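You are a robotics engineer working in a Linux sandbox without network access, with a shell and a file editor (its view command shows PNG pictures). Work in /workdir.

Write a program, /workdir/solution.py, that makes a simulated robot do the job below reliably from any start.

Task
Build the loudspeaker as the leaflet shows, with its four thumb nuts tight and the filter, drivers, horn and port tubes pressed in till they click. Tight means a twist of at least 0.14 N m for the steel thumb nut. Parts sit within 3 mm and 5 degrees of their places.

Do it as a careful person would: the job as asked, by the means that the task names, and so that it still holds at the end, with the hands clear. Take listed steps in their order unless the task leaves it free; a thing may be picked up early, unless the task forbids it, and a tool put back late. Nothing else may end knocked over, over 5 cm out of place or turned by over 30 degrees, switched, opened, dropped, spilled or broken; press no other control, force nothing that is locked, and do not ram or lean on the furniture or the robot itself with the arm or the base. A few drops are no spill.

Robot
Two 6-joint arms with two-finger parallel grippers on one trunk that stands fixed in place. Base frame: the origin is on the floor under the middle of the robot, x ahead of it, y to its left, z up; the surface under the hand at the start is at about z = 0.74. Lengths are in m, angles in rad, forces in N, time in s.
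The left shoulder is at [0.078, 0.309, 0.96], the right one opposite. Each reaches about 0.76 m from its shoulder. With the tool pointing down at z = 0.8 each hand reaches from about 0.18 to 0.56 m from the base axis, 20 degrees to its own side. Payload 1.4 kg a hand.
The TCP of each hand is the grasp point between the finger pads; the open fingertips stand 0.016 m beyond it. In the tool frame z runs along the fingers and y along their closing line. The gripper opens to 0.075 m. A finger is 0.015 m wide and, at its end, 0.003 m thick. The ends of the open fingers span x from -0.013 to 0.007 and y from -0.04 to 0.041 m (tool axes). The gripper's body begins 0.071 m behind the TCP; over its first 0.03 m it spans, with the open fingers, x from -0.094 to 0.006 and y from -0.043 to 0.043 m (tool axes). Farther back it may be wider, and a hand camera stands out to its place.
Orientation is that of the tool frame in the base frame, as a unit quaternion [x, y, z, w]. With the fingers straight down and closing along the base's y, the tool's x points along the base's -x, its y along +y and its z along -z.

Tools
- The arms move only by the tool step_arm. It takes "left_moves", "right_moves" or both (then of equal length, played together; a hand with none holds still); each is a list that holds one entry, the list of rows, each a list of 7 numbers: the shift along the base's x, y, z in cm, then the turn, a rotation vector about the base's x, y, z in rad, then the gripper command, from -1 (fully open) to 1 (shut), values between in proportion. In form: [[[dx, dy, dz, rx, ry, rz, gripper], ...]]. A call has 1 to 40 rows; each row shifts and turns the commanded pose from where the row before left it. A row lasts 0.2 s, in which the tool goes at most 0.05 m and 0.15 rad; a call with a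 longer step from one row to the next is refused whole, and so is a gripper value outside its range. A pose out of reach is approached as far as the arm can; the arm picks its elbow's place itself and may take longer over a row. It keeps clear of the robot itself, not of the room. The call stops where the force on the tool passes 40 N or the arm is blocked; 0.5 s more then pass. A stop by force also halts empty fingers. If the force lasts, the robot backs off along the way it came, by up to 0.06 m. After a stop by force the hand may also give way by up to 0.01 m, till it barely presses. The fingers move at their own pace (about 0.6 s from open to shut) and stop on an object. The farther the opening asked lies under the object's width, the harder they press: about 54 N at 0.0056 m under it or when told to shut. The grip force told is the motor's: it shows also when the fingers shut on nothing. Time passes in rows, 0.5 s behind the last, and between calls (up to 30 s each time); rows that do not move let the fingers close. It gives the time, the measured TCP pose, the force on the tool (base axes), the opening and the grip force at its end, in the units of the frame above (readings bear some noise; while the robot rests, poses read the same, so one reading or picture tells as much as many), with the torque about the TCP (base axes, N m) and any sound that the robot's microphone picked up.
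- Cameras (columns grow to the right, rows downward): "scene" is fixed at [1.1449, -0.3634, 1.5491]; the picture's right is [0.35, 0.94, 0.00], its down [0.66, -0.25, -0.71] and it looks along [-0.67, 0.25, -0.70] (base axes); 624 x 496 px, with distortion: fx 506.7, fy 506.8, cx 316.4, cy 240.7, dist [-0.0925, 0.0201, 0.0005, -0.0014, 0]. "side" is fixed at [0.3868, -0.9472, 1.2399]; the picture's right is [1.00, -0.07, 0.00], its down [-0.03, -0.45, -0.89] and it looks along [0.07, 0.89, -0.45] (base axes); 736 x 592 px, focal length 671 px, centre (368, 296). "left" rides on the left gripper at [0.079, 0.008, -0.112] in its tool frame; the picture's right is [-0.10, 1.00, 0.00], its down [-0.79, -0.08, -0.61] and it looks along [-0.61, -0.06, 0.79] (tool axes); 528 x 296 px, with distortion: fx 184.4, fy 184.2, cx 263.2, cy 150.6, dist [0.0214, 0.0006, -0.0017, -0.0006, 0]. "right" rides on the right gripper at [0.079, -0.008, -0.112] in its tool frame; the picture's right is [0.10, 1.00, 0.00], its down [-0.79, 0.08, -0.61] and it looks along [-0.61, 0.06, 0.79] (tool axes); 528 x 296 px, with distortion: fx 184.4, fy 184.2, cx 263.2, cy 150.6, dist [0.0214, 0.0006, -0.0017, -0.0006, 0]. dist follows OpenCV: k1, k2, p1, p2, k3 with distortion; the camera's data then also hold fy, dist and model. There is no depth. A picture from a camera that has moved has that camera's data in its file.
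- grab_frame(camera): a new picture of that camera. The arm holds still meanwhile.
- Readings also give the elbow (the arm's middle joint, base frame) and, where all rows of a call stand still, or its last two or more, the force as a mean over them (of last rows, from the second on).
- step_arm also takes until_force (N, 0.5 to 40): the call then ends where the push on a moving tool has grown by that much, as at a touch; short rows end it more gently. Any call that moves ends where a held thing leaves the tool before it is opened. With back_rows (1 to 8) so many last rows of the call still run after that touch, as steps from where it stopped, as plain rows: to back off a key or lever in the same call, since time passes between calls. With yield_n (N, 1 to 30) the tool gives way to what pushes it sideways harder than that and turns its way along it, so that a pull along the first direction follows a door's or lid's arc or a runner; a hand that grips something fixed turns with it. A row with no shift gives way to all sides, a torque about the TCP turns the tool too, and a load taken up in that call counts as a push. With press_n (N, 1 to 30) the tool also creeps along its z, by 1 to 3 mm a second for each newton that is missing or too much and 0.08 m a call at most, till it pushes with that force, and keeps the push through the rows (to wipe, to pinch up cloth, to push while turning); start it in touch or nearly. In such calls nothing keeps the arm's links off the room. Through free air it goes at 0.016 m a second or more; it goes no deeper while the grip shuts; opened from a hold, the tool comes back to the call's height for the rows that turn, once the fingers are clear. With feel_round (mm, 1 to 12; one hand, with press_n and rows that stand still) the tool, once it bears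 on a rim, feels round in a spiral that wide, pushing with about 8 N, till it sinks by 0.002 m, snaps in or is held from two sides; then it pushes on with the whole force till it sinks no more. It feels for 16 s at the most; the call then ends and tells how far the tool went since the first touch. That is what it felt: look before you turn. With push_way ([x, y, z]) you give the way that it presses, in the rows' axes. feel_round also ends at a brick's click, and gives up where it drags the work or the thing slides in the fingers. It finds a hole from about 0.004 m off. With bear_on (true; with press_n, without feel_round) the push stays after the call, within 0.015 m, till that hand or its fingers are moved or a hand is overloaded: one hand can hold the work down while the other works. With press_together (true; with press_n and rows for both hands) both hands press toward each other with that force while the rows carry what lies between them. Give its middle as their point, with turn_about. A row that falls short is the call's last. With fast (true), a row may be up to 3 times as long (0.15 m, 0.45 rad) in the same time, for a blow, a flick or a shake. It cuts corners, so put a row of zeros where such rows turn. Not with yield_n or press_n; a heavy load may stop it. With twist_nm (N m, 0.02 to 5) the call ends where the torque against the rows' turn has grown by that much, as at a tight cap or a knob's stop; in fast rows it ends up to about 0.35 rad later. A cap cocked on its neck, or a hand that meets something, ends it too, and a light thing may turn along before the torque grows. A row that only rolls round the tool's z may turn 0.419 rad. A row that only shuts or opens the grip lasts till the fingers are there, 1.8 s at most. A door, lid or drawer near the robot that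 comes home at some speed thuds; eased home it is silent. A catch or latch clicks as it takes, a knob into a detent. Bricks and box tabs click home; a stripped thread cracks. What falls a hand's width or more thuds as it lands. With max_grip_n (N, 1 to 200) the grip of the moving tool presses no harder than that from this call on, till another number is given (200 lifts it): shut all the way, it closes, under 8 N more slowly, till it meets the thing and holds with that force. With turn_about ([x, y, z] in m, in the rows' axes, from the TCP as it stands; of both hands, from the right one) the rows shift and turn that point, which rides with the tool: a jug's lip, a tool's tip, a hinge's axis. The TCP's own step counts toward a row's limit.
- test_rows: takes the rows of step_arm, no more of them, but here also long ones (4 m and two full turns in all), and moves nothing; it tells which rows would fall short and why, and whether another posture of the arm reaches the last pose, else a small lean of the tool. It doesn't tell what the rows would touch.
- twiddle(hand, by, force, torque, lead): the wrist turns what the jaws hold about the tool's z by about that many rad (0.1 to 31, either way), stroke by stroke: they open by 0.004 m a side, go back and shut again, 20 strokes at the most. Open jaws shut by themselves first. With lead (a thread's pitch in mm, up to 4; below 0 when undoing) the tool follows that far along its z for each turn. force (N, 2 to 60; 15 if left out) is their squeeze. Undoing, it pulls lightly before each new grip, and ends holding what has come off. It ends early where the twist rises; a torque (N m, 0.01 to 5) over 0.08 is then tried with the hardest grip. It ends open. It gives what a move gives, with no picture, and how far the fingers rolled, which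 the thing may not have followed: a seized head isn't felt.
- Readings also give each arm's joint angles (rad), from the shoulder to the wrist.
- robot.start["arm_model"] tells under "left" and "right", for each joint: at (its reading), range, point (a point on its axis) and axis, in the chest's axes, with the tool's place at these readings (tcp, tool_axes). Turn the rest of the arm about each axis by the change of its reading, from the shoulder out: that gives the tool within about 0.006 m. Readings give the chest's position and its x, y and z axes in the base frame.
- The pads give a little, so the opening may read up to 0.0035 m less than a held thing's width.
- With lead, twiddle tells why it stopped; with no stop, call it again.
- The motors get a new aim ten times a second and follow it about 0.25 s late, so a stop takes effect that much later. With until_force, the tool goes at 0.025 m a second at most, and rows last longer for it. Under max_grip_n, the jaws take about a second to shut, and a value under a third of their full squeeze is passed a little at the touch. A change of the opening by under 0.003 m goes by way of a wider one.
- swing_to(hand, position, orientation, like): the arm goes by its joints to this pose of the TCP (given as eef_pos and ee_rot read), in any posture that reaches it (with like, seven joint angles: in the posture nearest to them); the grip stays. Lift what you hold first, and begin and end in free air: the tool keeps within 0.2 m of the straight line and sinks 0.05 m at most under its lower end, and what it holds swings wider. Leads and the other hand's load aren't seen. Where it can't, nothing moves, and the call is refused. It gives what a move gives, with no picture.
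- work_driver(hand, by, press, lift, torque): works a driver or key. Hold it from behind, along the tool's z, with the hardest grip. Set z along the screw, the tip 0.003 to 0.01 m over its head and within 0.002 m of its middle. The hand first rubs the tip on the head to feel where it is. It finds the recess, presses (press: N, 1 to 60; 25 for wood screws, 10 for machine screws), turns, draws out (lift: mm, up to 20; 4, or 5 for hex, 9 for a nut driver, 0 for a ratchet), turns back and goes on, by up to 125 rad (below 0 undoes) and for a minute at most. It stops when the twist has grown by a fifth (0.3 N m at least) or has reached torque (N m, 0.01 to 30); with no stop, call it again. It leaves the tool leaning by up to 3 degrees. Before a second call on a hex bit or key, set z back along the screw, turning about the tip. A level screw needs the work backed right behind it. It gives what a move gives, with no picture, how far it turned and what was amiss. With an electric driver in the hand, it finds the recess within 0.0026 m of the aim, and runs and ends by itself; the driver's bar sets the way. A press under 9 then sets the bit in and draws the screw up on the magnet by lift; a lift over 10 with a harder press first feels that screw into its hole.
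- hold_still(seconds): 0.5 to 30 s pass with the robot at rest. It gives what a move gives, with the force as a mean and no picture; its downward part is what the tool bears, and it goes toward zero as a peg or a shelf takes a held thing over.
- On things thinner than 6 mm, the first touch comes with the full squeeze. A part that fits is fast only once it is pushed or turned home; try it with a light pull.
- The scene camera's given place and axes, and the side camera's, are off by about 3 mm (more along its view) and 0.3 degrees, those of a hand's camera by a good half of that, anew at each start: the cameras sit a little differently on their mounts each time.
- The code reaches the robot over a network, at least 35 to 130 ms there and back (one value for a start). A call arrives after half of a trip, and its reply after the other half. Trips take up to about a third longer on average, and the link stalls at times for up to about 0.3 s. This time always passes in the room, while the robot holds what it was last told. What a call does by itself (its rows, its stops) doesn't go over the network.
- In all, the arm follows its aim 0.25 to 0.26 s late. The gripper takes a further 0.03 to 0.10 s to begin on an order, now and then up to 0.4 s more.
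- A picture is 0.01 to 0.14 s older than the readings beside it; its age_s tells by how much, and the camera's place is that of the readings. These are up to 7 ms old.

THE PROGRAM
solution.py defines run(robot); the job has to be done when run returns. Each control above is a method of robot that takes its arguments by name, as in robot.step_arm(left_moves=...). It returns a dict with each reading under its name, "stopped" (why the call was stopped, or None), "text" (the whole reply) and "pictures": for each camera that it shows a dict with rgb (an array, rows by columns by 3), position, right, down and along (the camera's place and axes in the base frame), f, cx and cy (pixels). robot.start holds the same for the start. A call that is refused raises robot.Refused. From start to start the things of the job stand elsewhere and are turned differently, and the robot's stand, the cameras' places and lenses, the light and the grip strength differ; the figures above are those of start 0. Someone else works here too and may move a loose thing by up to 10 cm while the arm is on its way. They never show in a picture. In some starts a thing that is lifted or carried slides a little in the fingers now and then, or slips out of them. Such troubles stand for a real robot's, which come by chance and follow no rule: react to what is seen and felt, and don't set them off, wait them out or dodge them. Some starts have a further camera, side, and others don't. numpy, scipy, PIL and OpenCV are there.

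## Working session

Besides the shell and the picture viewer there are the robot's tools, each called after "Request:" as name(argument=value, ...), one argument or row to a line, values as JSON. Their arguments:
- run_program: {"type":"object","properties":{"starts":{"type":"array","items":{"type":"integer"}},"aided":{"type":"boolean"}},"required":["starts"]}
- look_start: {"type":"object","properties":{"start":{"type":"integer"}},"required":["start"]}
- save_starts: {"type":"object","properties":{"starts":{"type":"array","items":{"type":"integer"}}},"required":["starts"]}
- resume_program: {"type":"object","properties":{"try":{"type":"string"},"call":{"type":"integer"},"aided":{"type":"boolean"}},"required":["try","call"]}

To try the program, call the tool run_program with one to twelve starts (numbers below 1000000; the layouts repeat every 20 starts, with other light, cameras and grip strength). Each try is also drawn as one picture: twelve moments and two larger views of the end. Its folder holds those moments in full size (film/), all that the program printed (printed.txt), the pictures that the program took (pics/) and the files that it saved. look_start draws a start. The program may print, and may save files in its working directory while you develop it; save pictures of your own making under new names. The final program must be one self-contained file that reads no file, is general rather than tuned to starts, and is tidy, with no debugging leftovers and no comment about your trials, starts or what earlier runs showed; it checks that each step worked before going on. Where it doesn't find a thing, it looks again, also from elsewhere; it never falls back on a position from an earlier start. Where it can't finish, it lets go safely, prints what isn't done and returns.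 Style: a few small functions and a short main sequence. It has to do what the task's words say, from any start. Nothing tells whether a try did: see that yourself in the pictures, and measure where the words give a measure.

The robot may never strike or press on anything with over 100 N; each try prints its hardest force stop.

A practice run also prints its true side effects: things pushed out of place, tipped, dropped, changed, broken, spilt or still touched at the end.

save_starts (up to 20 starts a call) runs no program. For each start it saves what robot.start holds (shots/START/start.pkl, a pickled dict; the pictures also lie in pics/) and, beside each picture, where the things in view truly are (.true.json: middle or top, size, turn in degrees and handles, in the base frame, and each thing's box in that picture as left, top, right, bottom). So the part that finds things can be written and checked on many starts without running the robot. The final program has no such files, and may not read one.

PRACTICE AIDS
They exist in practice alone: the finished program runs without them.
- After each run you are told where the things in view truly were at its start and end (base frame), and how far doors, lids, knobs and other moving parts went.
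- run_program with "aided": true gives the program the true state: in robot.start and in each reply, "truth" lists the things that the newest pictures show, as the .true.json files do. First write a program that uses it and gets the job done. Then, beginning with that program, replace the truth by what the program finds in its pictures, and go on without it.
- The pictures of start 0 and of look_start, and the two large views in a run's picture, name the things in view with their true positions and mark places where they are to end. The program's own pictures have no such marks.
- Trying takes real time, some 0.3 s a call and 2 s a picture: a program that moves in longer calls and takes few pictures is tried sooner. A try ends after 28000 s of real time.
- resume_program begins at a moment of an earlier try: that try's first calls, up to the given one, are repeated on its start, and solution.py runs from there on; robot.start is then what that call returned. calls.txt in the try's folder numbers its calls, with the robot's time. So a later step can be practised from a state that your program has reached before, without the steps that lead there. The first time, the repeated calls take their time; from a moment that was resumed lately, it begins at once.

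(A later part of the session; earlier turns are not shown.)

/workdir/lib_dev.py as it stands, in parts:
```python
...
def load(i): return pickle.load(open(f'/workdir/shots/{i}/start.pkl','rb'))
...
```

```bash
cd /workdir; for i in 0 1 2; do echo "--- $i"; cat runs/006_start$i/log.txt; done; python - <<'E'
from lib_dev import *
for i in range(20):
    s=load(i); print(i,s['right_eef_pos'],np.round(s['right_joint angles'],2).tolist(),s['left_eef_pos'],np.round(s['left_joint angles'],2).tolist())
E
```

```text
--- 0
survey (0.8140640604760973, 1513.8292296838972) [-3.8  4.9  2.8 -0.3 -1.3 -2.1]
survey (0.8134030509043421, 1107.849408287405) [-0.8 -1.  -0.1  0.  -0.1 -0.1]
#6 look hover ('0.80 589', array([-0.6, -0.5, -1.9,  0.1, -0.3, -0.3])) 
#8 look at ('0.74 455', array([ 0.7,  0.3, -0.9, -0.1, -0.1, -0.1])) 
#8 arrive err [ 1.7  0.8 -0.5 -0.   0.1  0.1] w 60.1 F [-0.6 -0.7  0.5] M [0.7 0.7 0. ]
#12 settled err [ 1.3 -1.  -0.2 -0.1 -0.1 -0.1] w 60.1 F [ 0.  -0.1  0.4] M [ 0.3 -0.2  0. ]
#13 shut err [ 1.2 -0.1 -0.7 -0.   0.  -0. ] w 35.4 F [-2.1  1.5  0.7] M [ 0.  -0.5  0.2]
#15 look lifted ('0.79 491', array([-0.5,  0.2,  0.3,  0.1,  0. , -0.1])) held 0.86 [-0.4 -0.3 -0.6  0.   0.4 -0. ]
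hold vs ideal [ 0.7 -0.3 -1.4  0.   0.5 -0. ] 0.0354
#17 look  ('0.81 705', array([-1.6,  0.5,  0.5, -0.1, -0. ,  0.3])) held 0.76 [-0.  -0.3 -0.   0.  -0.3  0.1]
#19 look line ('0.78 455', array([-0.1,  0. , -0.3,  0.1,  0.1, -0. ])) held 0.41 [-1.2  0.  -0.5  0.1  3.4 -0.1]
#19 seen err [ 3.6 -3.2  1.3  0.   3.7 -0.2] w 35.4 F [ 0.4  0.  -0.3] M [-0.3  0.7  0.5]
#23 settled err [-0.6 -0.9 -0.9  0.1 -0.1 -0. ] w 35.4 F [-4.9 -3.6  0.2] M [ 0.5 -0.3  0.6]
#25 look line ('0.78 352', array([ 0.3, -0.3, -0.3,  0. ,  0.1, -0.1])) held 0.37 [0. 0. 0. 0. 0. 0.]
#25 seen err [-0.8 -1.6 -0.5 -0.3  0.2 -0.3] w 35.4 F [-1.5 -0.2 -0.1] M [-0.1  0.5 -0.1]
#29 settled err [ 0.6 -1.1 -1.1  0.3 -0.1 -0.1] w 35.4 F [ 9.   5.1 -2.4] M [-0.4  0.8 -0.5]
== checkpoint over at call 29 t=30.6
#30 down 0.006 err [-0.2  0.2  7.5 -0.1 -0.2 -0.1] w 35.4 F [-1.4 -0.6 -0.2] M [0.1 0.4 0.4]
#31 down 0.003 err [ 0.2  0.3  5.8 -0.1 -0.3  0. ] w 35.4 F [-0.9 -0.9 -0.1] M [ 0.4  0.9 -0.5]
#32 down 0 err [ 0.3  0.4  3.2 -0.  -0.4  0. ] w 35.4 F [-1.3 -0.6  1.8] M [ 0.6  0.8 -0.3]
#33 down -0.003 err [ 0.3  0.4  3.2 -0.1 -0.5  0. ] w 35.4 F [-2.  -1.6  1.2] M [0.7 1.4 0.2]
#34 down -0.006 err [ 0.1  0.8  3.1 -0.1 -0.5  0.1] w 35.4 F [-2.7 -2.5  2.4] M [0.4 1.3 0.3]
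#35 down -0.009 err [ 0.4  0.5  3.1 -0.1 -0.5  0.2] w 35.4 F [-3.3 -2.7  3.9] M [0.  1.2 0.3]
#36 down -0.012 err [ 1.2 -0.2  3.2 -0.  -0.6  0. ] w 35.4 F [3.3 1.2 3.9] M [ 0.1  2.3 -0.1]
#37 look down ('0.76 310', array([-0.1,  0.2,  0.1, -0. , -0.1,  0.1])) held 0.20 [0. 0. 0. 0. 0. 0.]
#37  err [ 1.2  0.1  3.3 -0.1 -0.6  0.1] w 35.4 F [3.3 1.2 3.9] M [ 0.1  2.3 -0.1]
TRUE [([0.556, -0.079, 0.767], -94.0, 4)]
  #38 t=54.5 step_arm {'press_n': 20, 'push_way': [0, 0, -1], 'feel_round': 4} stopped=None | the right tool went since the first touch: [0.001, -0.0003, 0.0021]
#38 felt err [ 0.1  1.9  3.8 -0.3 -6.2 -1.2] w 35.4 F [ 0.7 -1.4  9.4] M [-0.5  3.4  1.4]
#39 look felt ('0.50 350', array([-0.6, -0.1,  1.4, -0.1,  0.1,  0. ])) held 0.25 [0. 0. 0. 0. 0. 0.]
#39  err [-0.3  1.8  4.9 -0.4 -6.2 -1.1] w 35.4 F [ 0.7 -1.4  9.4] M [-0.5  3.4  1.4]
TRUE [([0.559, -0.08, 0.77], -95.0, 10)]
#40 still err [-0.4  2.3  4.8 -0.5 -6.2 -1.1] w 35.4 F [ 0.7 -0.6  9.9] M [-0.7  3.4  1. ]
#43 look done ('0.81 687', array([ 1.1, -0.3, -0.7,  0.1,  0. ,  0. ])) 
[ 1.2  0.4  4.1 -0.  -5.9 -1.7]
TRUE [([0.558, -0.08, 0.768], -95.0, 5)]
TRUE [([0.556, -0.08, 0.787], -94.0, 0)]
--- 1
survey (0.8210947059708231, 1533.1608659254778) [-3.4  4.5  2.5  2.3  1.7 -6. ]
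survey (0.808745182227394, 1075.5714421650969) [ 1.9  1.6  0.3  0.4 -0.3  0. ]
#6 look hover ('0.53 588', array([ 0.4,  1.2, -2.9,  0.4, -1.3,  0.4])) 
#8 look at ('0.61 451', array([ 1. , -0.1, -1. ,  0.2, -0.6, -0.1])) 
#8 arrive err [ 0.5 -0.7  1.3  0.  -0.3 -0.3] w 59.8 F [1.  0.4 1.7] M [0.3 0.3 0.4]
#11 settled err [-0.  -0.2 -0.   0.3 -0.1  0.1] w 59.8 F [ 7.4 -3.  -1.9] M [-0.5  1.1  0.1]
#12 shut err [-0.1 -0.1 -0.3  0.1 -0.1  0.3] w 35.3 F [ 0.5 -0.2 -0.1] M [-0.1 -0.6 -0.2]
#14 look lifted ('0.60 486', array([-0.5,  0.1,  0.1,  0.4, -0.1,  0.1])) held 0.86 [ 3.2 -0.1 -0.1  0.  -0.9  0.3]
hold vs ideal [ 3.2 -0.1 -0.1  0.  -0.8  0.3] 0.0353
#16 look  ('0.80 804', array([-0.6, -1. ,  2.8, -0.7, -0. ,  0. ])) held 0.85 [ 0.2 -0.   0.   0.1  0.1 -0.2]
#18 look line ('0.81 473', array([ 0.7, -0.6,  1.2, -0.1,  0.1, -0. ])) held 0.47 [-0.8  0.1  0.5  0.2  0.5  0. ]
#18 seen err [ 3.2 -1.4  1.1 -0.5  0.1 -0.4] w 35.3 F [ 0.2  1.3 -0.1] M [-0.1 -0.1  0.3]
#22 settled err [-1.3  0.1 -0.4  0.2  0.3  0.4] w 35.3 F [-1.3 -0.9 -1.2] M [-0.2  0.  -0.2]
#24 look line ('0.79 379', array([ 0.8, -1. ,  0.3, -0.2, -0. , -0.1])) held 0.43 [-0.3  0.1  0.1  0.3  0.7 -0.1]
#24 seen err [ 3.4 -0.3  3.3 -0.3  0.2 -0.4] w 35.3 F [ 0.4  0.2 -0.3] M [0.2 0.1 0.3]
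#28 settled err [-0.2  0.5  1.4  0.4  0.1  0.1] w 35.3 F [-2.3 -1.2 -0.5] M [-0.4  0.  -0.5]
== checkpoint over at call 28 t=29.5
#29 down 0.006 err [-0.9 -0.5  5.5 -0.3  0.2  0.1] w 35.3 F [-1.  -1.5  1. ] M [0.7 1.  0. ]
#30 down 0.003 err [-0.9 -0.3  5.4 -0.3  0.2  0.1] w 35.3 F [-2.6 -2.   1.7] M [ 0.6  1.1 -0.2]
#31 down 0 err [ 0.2 -0.5  5.4 -0.2  0.1  0.2] w 35.3 F [-1.1 -0.6  1.8] M [-0.1  1.9  0. ]
#32 down -0.003 err [ 0.2 -0.6  5.3 -0.2  0.1  0.2] w 35.3 F [-0.9 -0.8  3.7] M [-0.6  2.4 -0.3]
#33 down -0.006 err [ 0.1 -0.3  5.1 -0.2  0.   0.2] w 35.3 F [-2.5 -1.5  4.4] M [-0.7  2.9 -0.3]
#34 down -0.009 err [ 0.1 -0.4  4.5 -0.3  0.1  0.3] w 35.3 F [-4.3 -1.7  4.9] M [-0.7  3.3 -0.1]
#35 down -0.012 err [ 0.8 -0.2  4.4 -0.2 -0.1  0.3] w 35.3 F [-2.3 -1.   6.3] M [-1.   3.8  0. ]
#36 look down ('0.77 326', array([ 0.3, -0.8,  1.5, -0.1,  0. , -0. ])) held 0.43 [ 0.9 -0.1  1.6 -0.1  0.7  0.1]
#36  err [ 1.2 -1.2  3.9 -0.2  0.6  0.2] w 35.3 F [-2.3 -1.   6.3] M [-1.   3.8  0. ]
TRUE [([0.544, -0.085, 0.771], -90.0, 2)]
  #37 t=53.5 step_arm {'press_n': 20, 'push_way': [0, 0, -1], 'feel_round': 4} stopped=None | the right tool went since the first touch: [0.014, 0.002, -0.0017]
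#37 felt err [14.1  4.2  0.8 -0.6 -7.1 -0.8] w 35.3 F [ 1.1 -1.3 10.2] M [0.2 3.9 0.3]
#38 look felt ('0.61 274', array([-0.6, -0.6,  1.5, -0.2, -0.1, -0.1])) held 0.40 [0. 0. 0. 0. 0. 0.]
#38  err [13.7  3.4  2.1 -0.7 -7.1 -0.9] w 35.3 F [ 1.1 -1.3 10.2] M [0.2 3.9 0.3]
TRUE [([0.561, -0.083, 0.77], -91.0, 9)]
#39 still err [13.4  4.   1.6 -0.7 -7.1 -0.9] w 35.3 F [-2.7 -3.1  9.6] M [0.  3.5 0.6]
#42 look done ('0.80 662', array([ 0.1, -1. , -0.8, -0. ,  0.1, -0.1])) 
[16.6  0.7  2.1 -0.5 -7.  -0.6]
TRUE [([0.558, -0.083, 0.768], -89.0, 6)]
TRUE [([0.545, -0.083, 0.787], -90.0, 0)]
--- 2
survey (0.7902648394775582, 1459.456804771301) [-2.2 -0.3  2.7  1.4 -0.6 -0.7]
survey (0.8023327813449102, 1082.381043626846) [-0.3 -1.3 -0.   0.2 -0.2 -0. ]
roll 10
#6 look hover ('0.80 675', array([ 0.3,  0.3, -0.7,  0.3, -0.2,  0.1])) 
#8 look at ('0.80 659', array([-0.2, -0.1,  0.2,  0.1, -0.1,  0.1])) 
#8 arrive err [ 0.6 -1.2  1.9 -0.2 -0.2 -0.2] w 30.3 F [-0.5 -0.1  0.3] M [0.1 0.3 0.2]
#12 settled err [-1.  -1.   0.3 -0.2  0.1  0. ] w 30.3 F [ 5.4 -0.6 -1.1] M [0.8 0.3 0.1]
#13 shut err [-4.3 -0.3 -0.3 -0.5  1.1  0.4] w 5.5 F [-3.9  1.  -0.2] M [-0.5  1.   0.4]
#14 up 0.004 err [-3.4  0.6 -0.1 -0.3  1.4  0.3] w 5.5 F [-4.5  0.7 -1.2] M [-0.6  0.   0. ]
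TRUE [([0.62, -0.405, 0.78], -90.0, 7), ([0.67, -0.405, 0.78], -90.0, 0)]
#16 up 0.008 err [-3.6  0.6  0.4 -0.3  1.6  0.3] w 5.5 F [-4.2  0.6 -1.6] M [ 0.   0.1 -0.9]
TRUE [([0.62, -0.405, 0.781], -90.0, 7), ([0.67, -0.405, 0.78], -90.0, 0)]
#18 up 0.012 err [-3.8  0.9  1.4 -0.2  1.8  0.3] w 5.4 F [-3.4  0.6 -2.2] M [-0.5  0.3 -0.4]
TRUE [([0.62, -0.405, 0.781], -90.0, 7), ([0.67, -0.405, 0.78], -90.0, 0)]
#20 up 0.016 err [-4.   1.2  6.2 -0.2  1.6  0.3] w 5.4 F [-1.4  0.2 -1.4] M [ 0.2 -0.4 -0.1]
TRUE [([0.62, -0.404, 0.786], -90.0, 7), ([0.67, -0.405, 0.78], -90.0, 0)]
#22 up 0.022 err [-3.   0.7 14.8 -0.3  1.   0.3] w 5.4 F [ 2.8 -0.9 -0.7] M [-0.3  0.3 -0.3]
TRUE [([0.622, -0.405, 0.795], -90.0, 8), ([0.67, -0.405, 0.78], -90.0, 0)]
#25 lifted err [-13.4   3.5  49.9  -0.3   0.    0.3] w 5.1 F [-11.8   0.4  -2. ] M [-0.3 -0.4  0. ]
TRUE [([0.612, -0.403, 0.832], -90.0, 9), ([0.67, -0.405, 0.78], -90.0, 0)]
0 [0.2392, -0.4914, 0.9791] [-0.7, 0.08, 0.0, 1.75, 1.31, 1.58, -0.7] [0.283, 0.4336, 1.0034] [-0.46, 0.09, 0.0, 1.63, 1.4, 1.58, -0.45]
1 [0.2377, -0.4925, 0.9795] [-0.71, 0.08, 0.0, 1.75, 1.31, 1.58, -0.71] [0.2828, 0.4303, 0.9787] [-0.45, 0.09, 0.0, 1.74, 1.31, 1.58, -0.45]
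2 [0.2907, -0.1625, 0.9794] [0.46, 0.13, 0.0, 1.69, 1.32, 1.57, 0.46] [0.2823, 0.4336, 0.978] [-0.46, 0.09, 0.0, 1.74, 1.3, 1.58, -0.46]
3 [0.2358, -0.4893, 1.0327] [-0.7, 0.08, 0.0, 1.53, 1.52, 1.58, -0.7] [0.282, 0.4319, 1.002] [-0.45, 0.09, 0.0, 1.64, 1.4, 1.58, -0.45]
4 [0.3412, -0.199, 0.9795] [0.3, 0.26, 0.0, 1.53, 1.35, 1.57, 0.3] [0.2816, 0.4346, 0.9781] [-0.46, 0.09, 0.0, 1.74, 1.3, 1.58, -0.46]
5 [0.294, -0.1586, 0.9799] [0.47, 0.14, 0.0, 1.67, 1.32, 1.57, 0.47] [0.2818, 0.4327, 0.9772] [-0.46, 0.09, 0.0, 1.74, 1.3, 1.58, -0.46]
6 [0.2389, -0.489, 0.9785] [-0.7, 0.08, 0.0, 1.75, 1.31, 1.58, -0.7] [0.2817, 0.4347, 1.0141] [-0.46, 0.1, 0.0, 1.58, 1.45, 1.58, -0.46]
7 [0.2982, -0.1486, 0.9793] [0.49, 0.18, 0.0, 1.63, 1.33, 1.57, 0.49] [0.2839, 0.4342, 0.978] [-0.46, 0.1, 0.0, 1.73, 1.31, 1.58, -0.46]
8 [0.2391, -0.4892, 1.0045] [-0.7, 0.07, 0.0, 1.66, 1.4, 1.58, -0.7] [0.2822, 0.4342, 1.0219] [-0.46, 0.1, 0.0, 1.55, 1.48, 1.58, -0.46]
9 [0.2368, -0.4887, 1.0147] [-0.7, 0.07, 0.0, 1.62, 1.45, 1.58, -0.7] [0.2805, 0.4315, 0.9782] [-0.45, 0.09, 0.0, 1.74, 1.31, 1.58, -0.46]
10 [0.2381, -0.4922, 0.9782] [-0.71, 0.08, 0.0, 1.75, 1.31, 1.58, -0.7] [0.2845, 0.4343, 0.9781] [-0.46, 0.1, 0.0, 1.72, 1.31, 1.58, -0.45]
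11 [0.2908, -0.165, 0.9802] [0.45, 0.12, 0.0, 1.7, 1.32, 1.57, 0.45] [0.2818, 0.4334, 0.9782] [-0.46, 0.09, 0.0, 1.74, 1.31, 1.58, -0.46]
12 [0.2966, -0.1519, 1.0243] [0.48, 0.18, 0.0, 1.45, 1.51, 1.57, 0.48] [0.2826, 0.4305, 0.9783] [-0.45, 0.09, 0.0, 1.74, 1.31, 1.58, -0.44]
13 [0.2962, -0.1537, 0.9795] [0.48, 0.16, 0.0, 1.65, 1.33, 1.57, 0.48] [0.2816, 0.4332, 0.9758] [-0.46, 0.09, 0.0, 1.75, 1.3, 1.58, -0.46]
14 [0.2923, -0.1613, 0.9799] [0.46, 0.13, 0.0, 1.68, 1.32, 1.57, 0.46] [0.2808, 0.4317, 0.9786] [-0.46, 0.09, 0.0, 1.74, 1.31, 1.58, -0.46]
15 [0.237, -0.4874, 1.0046] [-0.7, 0.06, 0.0, 1.67, 1.4, 1.58, -0.7] [0.2831, 0.4354, 0.9784] [-0.46, 0.1, 0.0, 1.73, 1.31, 1.58, -0.46]
16 [0.2385, -0.4934, 0.9788] [-0.71, 0.08, 0.0, 1.75, 1.31, 1.57, -0.71] [0.2844, 0.4311, 0.9778] [-0.45, 0.09, 0.0, 1.74, 1.3, 1.58, -0.45]
17 [0.2924, -0.1616, 0.9798] [0.46, 0.14, 0.0, 1.68, 1.32, 1.57, 0.46] [0.2824, 0.4338, 1.0129] [-0.46, 0.1, 0.0, 1.59, 1.44, 1.58, -0.46]
18 [0.238, -0.4897, 1.0307] [-0.7, 0.09, 0.0, 1.53, 1.51, 1.58, -0.7] [0.2831, 0.432, 0.9771] [-0.46, 0.09, 0.0, 1.74, 1.3, 1.58, -0.45]
19 [0.2975, -0.1508, 1.0092] [0.48, 0.18, 0.0, 1.51, 1.45, 1.57, 0.48] [0.2803, 0.4334, 0.9799] [-0.46, 0.09, 0.0, 1.74, 1.32, 1.58, -0.46]
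```

```bash
cd /workdir && ls -la && wc -l src/*.py dev.py exp.py solution.py lib_dev.py
```

```text
total 132
drwxr-xr-x 10 agent agent  4096 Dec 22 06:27 .
drwxr-xr-x 22 root  root   4096 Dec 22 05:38 ..
drwxr-xr-x  2 agent agent  4096 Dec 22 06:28 __pycache__
-rw-r--r--  1 agent agent  3487 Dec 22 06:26 dev.py
-rw-r--r--  1 agent agent  1685 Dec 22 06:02 dim.pkl
-rw-r--r--  1 agent agent  1952 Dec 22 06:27 exp.py
-rw-r--r--  1 agent agent  1348 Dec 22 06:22 fing.pkl
-rw-r--r--  1 agent agent  1407 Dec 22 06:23 fing2.pkl
-rw-r--r--  1 agent agent  1228 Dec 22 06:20 fr.py
-rw-r--r--  1 agent agent  1665 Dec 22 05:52 kin.py
-rw-r--r--  1 agent agent  2163 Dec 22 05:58 lib_dev.py
drwxr-xr-x  2 agent agent  4096 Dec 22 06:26 old
drwxr-xr-x  2 agent agent  4096 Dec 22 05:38 pics
-rw-r--r--  1 agent agent 14902 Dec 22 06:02 poses.pkl
-rw-r--r--  1 agent agent  2248 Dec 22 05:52 rec.py
drwxr-xr-x 15 agent agent  4096 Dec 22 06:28 runs
-rw-r--r--  1 agent agent  5385 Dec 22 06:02 shapes.py
drwxr-xr-x 22 agent agent  4096 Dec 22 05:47 shots
-rw-r--r--  1 agent agent  2033 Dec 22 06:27 solution.py
drwxr-xr-x  2 agent agent  4096 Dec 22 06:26 src
drwxr-xr-x  3 agent agent  4096 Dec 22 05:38 start0
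-rw-r--r--  1 agent agent   325 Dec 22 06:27 t.py
-rw-r--r--  1 agent agent  1341 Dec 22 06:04 t2.py
drwxr-xr-x  2 agent agent  4096 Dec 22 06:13 v
-rw-r--r--  1 agent agent 12962 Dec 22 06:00 vis.py
   65 src/a_geometry.py
  190 src/b_shapes.py
  199 src/c_vision.py
  218 src/d_arm.py
   50 src/e_bench.py
   59 dev.py
   28 exp.py
   37 solution.py
   41 lib_dev.py
  887 total
```

```bash
cd /workdir && cat src/a_geometry.py src/b_shapes.py
```

```text
"""Builds the loudspeaker of the leaflet.

The hand cameras match the edges of known shapes. Each picture refines both the places of the parts
and a model of the arm's own errors. Parts are set in by sight and touch, and each step is checked.
"""
import cv2
import numpy as np
from scipy.linalg import block_diag
from scipy.spatial.transform import Rotation

MM, DEG = 0.001, np.pi / 180
CORNERS = [(1, 1), (-1, 1), (-1, -1), (1, -1)]


class Trouble(Exception):
    """A step did not work."""


# ---------------------------------------------------------------- poses (4 x 4) and twists (shift, turn)

def turn(vector):
    return cv2.Rodrigues(np.array(vector, float))[0]


def frame(position=(0, 0, 0), rotation=np.eye(3)):
    pose = np.eye(4)
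    pose[:3, :3], pose[:3, 3] = rotation, position
    return pose


def flat(x, y, z, yaw=0.0):
    return frame((x, y, z), turn((0, 0, yaw)))


def inverse(pose):
    return frame(-pose[:3, :3].T @ pose[:3, 3], pose[:3, :3].T)


def apply(pose, points):
    return np.asarray(points) @ pose[:3, :3].T + pose[:3, 3]


def nudged(pose, twist):
    return frame(pose[:3, 3] + twist[:3], turn(twist[3:]) @ pose[:3, :3])


def raised(pose, height):
    return frame((0, 0, height)) @ pose


def twist_to(pose, goal):
    return np.r_[goal[:3, 3] - pose[:3, 3], Rotation.from_matrix(goal[:3, :3] @ pose[:3, :3].T).as_rotvec()]


def yaw_of(pose):
    return np.arctan2(pose[1, 0], pose[0, 0])


def size(vector):
    return float(np.linalg.norm(vector))


def spread(across, up, tilt, yaw):
    """Standard deviations of a twist, from mm and degrees."""
    return np.array([across * MM, across * MM, up * MM, tilt * DEG, tilt * DEG, yaw * DEG])
# ---------------------------------------------------------------- shapes

EDGE, DARK_LINE = 0, 1


class Shape:
    """Edges to look for and solids that hide them; given in mm from the middle of the foot, kept in m."""

    def __init__(self, step=3.0):
        self.step, self.marks = step, np.zeros((0, 8))
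        self.boxes, self.drums, self.limbs, self.fitted = [], [], [], []

    def add(self, points, tangents, kind, weight):
        n = len(points)
        self.marks = np.vstack([self.marks, np.c_[points * MM, tangents * self.step * MM, [kind] * n, [weight] * n]])

    def line(self, a, b, kind=EDGE, weight=1.0):
        a, b = np.array(a, float), np.array(b, float)
        n = max(int(size(b - a) / self.step + 0.37) - 1, 1)
        self.add(a + np.outer(np.arange(1, n + 1) / (n + 1), b - a), np.tile((b - a) / size(b - a), (n, 1)), kind, weight)

    def path(self, corners, **how):
        for a, b in zip(corners, corners[1:]):
            self.line(a, b, **how)

    def rect(self, x, y, z, at=(0, 0), **how):
        self.path([(at[0] + i * x, at[1] + j * y, z) for i, j in CORNERS + CORNERS[:1]], **how)

    def uprights(self, x, y, z0, z1, **how):
        for i, j in CORNERS:
            self.line((i * x, j * y, z0), (i * x, j * y, z1), **how)

    def ring(self, centre, radius, n, axes=(0, 1), weight=1.0):
        angle = np.arange(n)[:, None] * 2 * np.pi / n
        u, v = np.eye(3)[list(axes)]
        self.add(centre + radius * (np.cos(angle) * u + np.sin(angle) * v), np.cos(angle) * v - np.sin(angle) * u, EDGE, weight)

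    def box(self, a, b):
        self.boxes.append(((np.minimum(a, b) + 0.3) * MM, (np.maximum(a, b) - 0.3) * MM))

    def drum(self, radius, z0, z1, at=(0, 0), limbs=0, weight=1.0):
        self.drums.append(np.array([*at, radius - 0.3, z0 + 0.3, z1 - 0.3]) * MM)
        self.limbs += [[at[0] * MM, at[1] * MM, z * MM, radius * MM, weight] for z in np.linspace(z0, z1, limbs + 2)[1:-1]]

    def outline(self, eye):
        """The marks as seen from eye, with the sides of the drums and the parts fitted to this one."""
        marks = [self.marks]
        if self.limbs:
            limbs = np.array(self.limbs * 2)
            to_eye = eye[:2] - limbs[:, :2]
            half = np.arccos(np.minimum(limbs[:, 3] / np.linalg.norm(to_eye, axis=1), 1))
            angle = np.arctan2(to_eye[:, 1], to_eye[:, 0]) + half * np.repeat([1, -1], len(self.limbs))
            xy = limbs[:, :2] + limbs[:, 3:4] * np.c_[np.cos(angle), np.sin(angle)]
            marks.append(np.c_[xy, limbs[:, 2], [[0, 0, self.step * MM, EDGE]] * len(xy), limbs[:, 4]])
        for shape, pose in self.fitted:
            own = shape.outline(apply(inverse(pose), eye))
            marks.append(np.c_[apply(pose, own[:, :3]), own[:, 3:6] @ pose[:3, :3].T, own[:, 6:]])
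        return np.vstack(marks)

    def hides(self, pose, eye, points):
        eye, points = apply(inverse(pose), eye), apply(inverse(pose), points)
        way = points - eye + 1e-12
        hidden = np.zeros(len(points), bool)
        for low, high in self.boxes:
            a, b = (low - eye) / way, (high - eye) / way
            hidden |= np.minimum(a, b).max(1).clip(0) < np.minimum(np.maximum(a, b).min(1), 1)
        for x, y, radius, z0, z1 in self.drums:
            off, level = eye[:2] - (x, y), (way[:, :2] ** 2).sum(1)
            middle = -(way[:, :2] @ off) / level
            half = np.sqrt(np.maximum(middle ** 2 - (off @ off - radius ** 2) / level, 0))
            a, b = (z0 - eye[2]) / way[:, 2], (z1 - eye[2]) / way[:, 2]
            hidden |= np.maximum(middle - half, np.minimum(a, b)).clip(0) < np.minimum(middle + half, np.maximum(a, b)).clip(None, 1)
        for shape, place in self.fitted:
            hidden |= shape.hides(place, eye, points)
        return hidden


def cabinet_shape():
    s, top = Shape(4), 77.5
    s.rect(65, 200, top)
    s.rect(65, 200, 0, weight=0.3)
    s.uprights(65, 200, 0, top, weight=0.5)
    s.path([(-65, -65, 36.2), (-65, 65, 36.2), (-65, 65, 52.7), (-65, -65, 52.7), (-65, -65, 36.2)])
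    s.rect(52.4, 187.4, 12.2, weight=0.3)
    s.rect(31.5, 19.85, 14.1, kind=DARK_LINE, weight=2)
    s.box((-65, -200, 0), (65, 200, 12.2))
    for k in (1, -1):
        s.line((k * 52.4, -171.8, top), (k * 52.4, 171.8, top))
        s.line((-36.7, k * 187.4, top), (36.7, k * 187.4, top))
        s.box((k * 52.4, -200, 0), (k * 65, 200, top))
        s.box((-65, k * 187.4, 0), (65, k * 200, top))
    for i, j in CORNERS:
        post = [(i * 52.4, j * 171.8), (i * 36.7, j * 171.8), (i * 36.7, j * 187.4)]
        s.path([(*xy, top) for xy in post])
        for xy in post:
            s.line((*xy, 12.2), (*xy, top), weight=0.5)
        s.box((*post[0], 0), (*post[2], top))
        s.drum(2.55, top, 95, (i * 46.2, j * 181), limbs=4, weight=0.5)
        for y in (24.2, 29.1, 34.8, 39.7):
            s.line((i * 46, j * y, 12.2), (i * 46, j * y, 58), weight=0.3)
    return s


def baffle_shape():
    s = Shape(4)
    s.rect(65, 200, 9)
    s.rect(65, 200, 0)
    s.box((-65, -200, 0), (65, 200, 9))
    s.rect(20.2, 20.2, 9, at=(16, 0))
    for i, j in CORNERS:
        s.ring((i * 46, j * 181, 9), 3.3, 8)
    for j in (1, -1):
        s.ring((16, j * 63, 9), 22.7, 32)
        s.ring((16, j * 125, 9), 22.7, 32)
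        s.ring((-36, j * 94, 9), 12.1, 20)
    return s


def tray_shape(x, y):
    s = Shape(5)
    s.rect(x, y, 8)
    return s


def block_shape(x, y, z, foot=1.0):
    s = Shape()
    s.rect(x, y, z)
    s.rect(x, y, 0, weight=foot)
    s.uprights(x, y, 0, z, weight=foot)
    s.box((-x, -y, 0), (x, y, z))
    return s


def brace_shape():
    s = block_shape(3, 52.5, 63.4)
    for i, j in CORNERS:
        s.ring((3 * i, 25 * j, 31.3), 11, 20, axes=(1, 2))
    return s


def nut_shape():
    s = Shape()
    s.ring((0, 0, 12.55), 10.75, 24)
    s.ring((0, 0, 12.55), 2.7, 8)
    s.ring((0, 0, 0), 10.75, 24, weight=0.5)
    s.drum(10.75, 0, 12.55, limbs=3)
    return s


def driver_shape():
    s = Shape()
    s.ring((0, 0, 44.25), 26.95, 48)
    s.ring((0, 0, 44.25), 22.1, 48)
    s.ring((0, 0, 35.85), 26.95, 48)
    s.ring((0, 0, 0), 18.3, 32, weight=0.5)
    s.drum(26.95, 35.85, 44.25, limbs=2)
    s.drum(18.3, 0, 15, limbs=4)
    s.drum(19, 15, 35.85)
    return s


def horn_shape():
    s = Shape()
    s.rect(25, 25, 44)
    s.rect(25, 25, 35.6)
    s.uprights(25, 25, 35.6, 44)
    s.box((-25, -25, 35.6), (25, 25, 44))
    s.drum(15, 0, 35.6)
    return s


def port_shape():
    s = Shape()
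    s.ring((0, 0, 43.25), 16.1, 32)
    s.ring((0, 0, 43.25), 11.5, 24, weight=0.3)
    s.ring((0, 0, 35.4), 16.1, 32)
    s.ring((0, 0, 0), 11.55, 24)
    s.drum(16.1, 35.4, 43.25, limbs=2)
    s.drum(11.55, 0, 35.4, limbs=10)
    return s


SHAPES = {'cabinet': cabinet_shape(), 'baffle': baffle_shape(), 'filter': block_shape(29.8, 17.9, 25.1),
          'brace': brace_shape(), 'pad': block_shape(25.4, 50.2, 15.7, foot=0.3), 'nut': nut_shape(),
          'driver': driver_shape(), 'horn': horn_shape(), 'port': port_shape(),
          'right tray': tray_shape(145.5, 92.6), 'left tray': tray_shape(136, 90.8)}

# The two fingers as their camera sees them: x, y outward from the pad, z in the tool's frame, in mm.
FINGERS = {-1: [(-45.4, 2.3, -30.1), (-7.5, 0.3, 13.2), (4, 1.2, 17.3), (7, 2.4, 11.8), (8, 6.6, -15.6), (7.2, 22.7, -51.9), (5.1, 24.3, -68.6)],
           1: [(-44.6, 1.4, -30.8), (-7.1, -0.2, 13.9), (3.4, 0.8, 17.2), (6.6, 1.5, 12.8), (7.7, 5.5, -15), (7.9, 22.7, -56.3), (4.7, 25.7, -61.5)]}
```

```bash
cd /workdir && cat src/c_vision.py
```

```text
# ---------------------------------------------------------------- matching shapes to pictures

class View:
    """A picture with its lens and the camera's pose."""

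    def __init__(self, picture):
        self.image = picture['rgb'].astype(np.float32)
        self.focal = np.array([picture['f'], picture.get('fy', picture['f'])])
        self.centre = np.array([picture['cx'], picture['cy']]) - 0.4
        self.dist = np.array(picture.get('dist', np.zeros(5)), float)
        axes = np.array([picture['right'], picture['down'], picture['along']]).T
        self.pose = frame(picture['position'], Rotation.from_matrix(axes).as_matrix())
        self.clear = np.zeros(self.image.shape[:2], np.uint8)
        self.clear[3:-3, 3:-3] = 1

    def project(self, points, pose=None):
        local = apply(inverse(self.pose if pose is None else pose), points)
        x, y = ((local[..., i] / np.maximum(local[..., 2], 1e-3)).clip(-2, 2) for i in (0, 1))
        k1, k2, p1, p2, _ = self.dist
        r = x * x + y * y
        gain = 1 + k1 * r + k2 * r * r
        bent = [x * gain + 2 * p1 * x * y + p2 * (r + 2 * x * x), y * gain + p1 * (r + 2 * y * y) + 2 * p2 * x * y]
        return np.where(local[..., 2:] > 0.01, np.stack(bent, -1) * self.focal + self.centre, -9)

    def index(self, pixels):
        height, width = self.clear.shape
        return (pixels[..., 1] + 0.5).clip(0, height - 1).astype(int), (pixels[..., 0] + 0.5).clip(0, width - 1).astype(int)

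    def is_clear(self, pixels):
        return self.clear[self.index(pixels)] > 0

    def cover(self, pixels):
        corners = pixels.round().astype(np.int32)
        cv2.fillPoly(self.clear, [corners], 0)
        cv2.polylines(self.clear, [corners], True, 0, 4)

    def sample(self, pixels):
        return cv2.remap(self.image, pixels.astype(np.float32), None, cv2.INTER_CUBIC, borderMode=cv2.BORDER_REPLICATE)


class Thing:
    def __init__(self, name, pose, shape=None):
        self.name, self.pose, self.shape = name, pose, shape or SHAPES[name]

    def shift(self, twist):
        self.pose = nudged(self.pose, twist)


class Marks:
    """The marks of some things that a view can see; the others only hide."""

    def __init__(self, view, things, others=()):
        eye = view.pose[:3, 3]
        marks = [t.shape.outline(apply(inverse(t.pose), eye)) for t in things]
        owner = np.repeat(np.arange(len(things)), [len(m) for m in marks])
        points = np.vstack([apply(t.pose, m[:, :3]) for t, m in zip(things, marks)])
        tangents = np.vstack([m[:, 3:6] @ t.pose[:3, :3].T for t, m in zip(things, marks)])
        pixels = view.project(points)
        seen = np.flatnonzero(view.is_clear(pixels))
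        for thing in [*things, *others]:
            seen = seen[~thing.shape.hides(thing.pose, eye, points[seen])]
        marks = np.vstack(marks)[seen]
        self.owner, self.local, self.kind = owner[seen], marks[:, :3], marks[:, 6]
        self.points, self.pixels = points[seen], pixels[seen]
        along = view.project(self.points + tangents[seen]) - self.pixels
        length = np.linalg.norm(along, axis=1) + 1e-9
        self.along = along / length[:, None]
        self.normal = self.along[:, ::-1] * (1, -1)
        self.weight = marks[:, 7] * np.minimum(length / 3, 1)
        self.trust = np.zeros(len(seen))

    def search(self, view, reach):
        """The three strongest edges across each mark: their offsets in pixels and how clear they are."""
        steps = np.arange(-reach - 2.5, reach + 2.51, 0.5)
        across = self.pixels[:, None] + steps[:, None] * self.normal[:, None]
        colour = sum(view.sample(across + k * self.along[:, None]) for k in (-1, 0, 1)) / 3
        grey = colour.mean(2)
        edge = np.linalg.norm(colour[:, 5:-3] - colour[:, 3:-5], axis=2)
        line = (np.minimum(grey[:, 8:], grey[:, :-8]) * 0.2 + (grey[:, 8:] + grey[:, :-8]) * 0.4 - grey[:, 4:-4]).clip(0)
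        strength = np.where(self.kind[:, None] == EDGE, edge, line) / (grey[:, 4:-4] + 40)
        left, mid, right = strength[:, :-2], strength[:, 1:-1], strength[:, 2:]
        peak = mid * ((mid > left) & (mid >= right) & view.is_clear(across[:, 5:-5]))
        offset = steps[5:-5] + (0.25 * (right - left) / np.maximum(2 * mid - left - right, 1e-6)).clip(-1, 1)
        best = np.argsort(-peak, axis=1)[:, :3]
        peak = np.take_along_axis(peak, best, 1)
        return np.take_along_axis(offset, best, 1), peak ** 2 / (peak ** 2 + 0.08 ** 2) * (peak / (peak[:, :1] + 1e-6)) ** 0.5

    def match(self, owner=None):
        """The share of the marks that lie on an edge, and how many there are."""
        weight = self.weight if owner is None else self.weight * (self.owner == owner)
        return float(weight @ self.trust / (weight.sum() + 1e-9)), float(weight.sum())


def fit(view, things, doubt, reaches=(6, 2.5), others=(), prior=None):
    """Moves the camera and the things till their marks lie on the picture's edges.

    doubt is the covariance of their twists about the prior poses. The marks come back with the new one."""
    bodies = [view, *things]
    prior, stiff = prior or [b.pose for b in bodies], np.linalg.inv(doubt)
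    for reach in reaches:
        marks = Marks(view, things, others)
        marks.doubt = doubt
        if not len(marks.owner):
            break
        offsets, clarity = marks.search(view, reach)
        rows = np.arange(len(marks.owner))[:, None]
        for sigma in np.geomspace(reach * 0.6, max(reach * 0.15, 0.45), 6):
            poses = np.array([t.pose for t in things])[marks.owner]
            arms = np.einsum('nij,nj->ni', poses[:, :3, :3], marks.local)
            points = arms + poses[:, :3, 3]
            errors = offsets - ((view.project(points) - marks.pixels) * marks.normal).sum(1)[:, None]
            odds = clarity * np.exp(-0.5 * (errors / sigma) ** 2)
            marks.trust = odds.sum(1) / (odds.sum(1) + 0.1)
            error = (odds * errors).sum(1) / (odds.sum(1) + 1e-9)
            local = apply(inverse(view.pose), points)
            n = marks.normal * view.focal / local[:, 2:]
            pull = np.c_[n, -(n * local[:, :2]).sum(1) / local[:, 2]] @ view.pose[:3, :3].T
            slope = np.zeros((len(points), len(stiff)))
            slope[:, :6] = -np.c_[pull, np.cross(points - view.pose[:3, 3], pull)]
            slope[rows, 6 + 6 * marks.owner[:, None] + np.arange(6)] = np.c_[pull, np.cross(arms, pull)]
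            weight = marks.trust * marks.weight / (sigma + 0.4) ** 2
            info = slope.T * weight @ slope + stiff
            home = np.concatenate([twist_to(b.pose, p) for b, p in zip(bodies, prior)])
            step = np.linalg.solve(info, slope.T @ (weight * error) + stiff @ home)
            for body, twist in zip(bodies, step.reshape(-1, 6)):
                body.pose = nudged(body.pose, twist)
        marks.doubt = np.linalg.inv(info)
    marks.moved = np.concatenate([twist_to(p, b.pose) for b, p in zip(bodies, prior)])
    return marks


def edge_maps(view, blur):
    """For eight directions, how much each pixel looks like an edge that way."""
    image = cv2.GaussianBlur(view.image, (0, 0), 0.7)
    gx, gy = (cv2.Sobel(image, cv2.CV_32F, i, 1 - i) / 8 for i in (1, 0))
    level = (image.mean(2) + 40) ** 2
    xx, xy, yy = ((a * b).sum(2) / level for a, b in ((gx, gx), (gx, gy), (gy, gy)))
    angle, power = np.arctan2(2 * xy, xx - yy) / 2, xx + yy
    power = power / (power + 0.04 ** 2 + cv2.GaussianBlur(power, (0, 0), 2)) * view.clear
    maps = [cv2.GaussianBlur(power * np.cos(angle - np.float32(k * np.pi / 8)) ** 8, (0, 0), blur) for k in range(8)]
    return np.array([m - cv2.blur(m, (21, 21)) for m in maps]) * view.clear


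def edge_score(view, maps, pixels, normals, weights):
    way = (np.arctan2(normals[..., 1], normals[..., 0]) * 8 / np.pi).round().astype(int) % 8
    return (maps[(way, *view.index(pixels))] * weights).sum(-1)


def best_aim(view, things, span, pivot):
    """The camera's pose, turned about the pivot by up to span, at which the things' edges match best."""
    marks = Marks(view, things)
    pick = slice(None, None, len(marks.owner) // 300 + 1)

    def turned(w):
        return frame(pivot) @ frame(rotation=turn(view.pose[:3, :3] @ w)) @ frame(-pivot) @ view.pose

    flow = np.array([view.project(marks.points[pick], turned(w * 0.01)) - marks.pixels[pick] for w in np.eye(3)]) / 0.01
    fine, coarse = np.arange(-span, span, 0.008), np.arange(-span, span, 0.016)
    grid = np.stack(np.meshgrid(fine, fine, coarse), -1).reshape(-1, 3).astype(np.float32)
    pixels = marks.pixels[pick].astype(np.float32) + np.tensordot(grid, flow.astype(np.float32), 1)
    return turned(grid[edge_score(view, edge_maps(view, 1.5), pixels, marks.normal[pick], marks.weight[pick]).argmax()])


class Belief:
    """The joint covariance of the arms' errors and the things' poses; a Kalman filter."""

    def __init__(self):
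        self.cov, self.slots = np.zeros((0, 0)), {}

    def reset(self, member, deviations):
        if member not in self.slots:
            self.slots[member] = len(self.cov) + np.arange(len(deviations))
            self.cov = block_diag(self.cov, np.diag(deviations))
        self.fade(self.slots[member], 0, deviations)

    def fade(self, slots, keep, deviations):
        self.cov[slots] *= keep
        self.cov[:, slots] *= keep
        self.cov[slots, slots] += deviations ** 2

    def loosen(self, member, deviations):
        self.fade(self.slots[member], 1, deviations)

    def link(self, arm, camera_link, things):
        """How the twists of a camera and of some things follow from the whole state."""
        link = np.zeros((6 + 6 * len(things), len(self.cov)))
        link[:6, self.slots[arm]] = camera_link
        for i, thing in enumerate(things, 1):
            if thing in self.slots:
                link[6 * i + np.arange(6), self.slots[thing]] = 1
        return link

    def learn(self, link, doubt, marks):
        gain = np.linalg.solve(doubt, link @ self.cov).T
        self.cov = self.cov - gain @ (doubt - marks.doubt) @ gain.T
        self.cov = (self.cov + self.cov.T) / 2
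        step = gain @ marks.moved
        for member, slots in self.slots.items():
            member.shift(step[slots])
```

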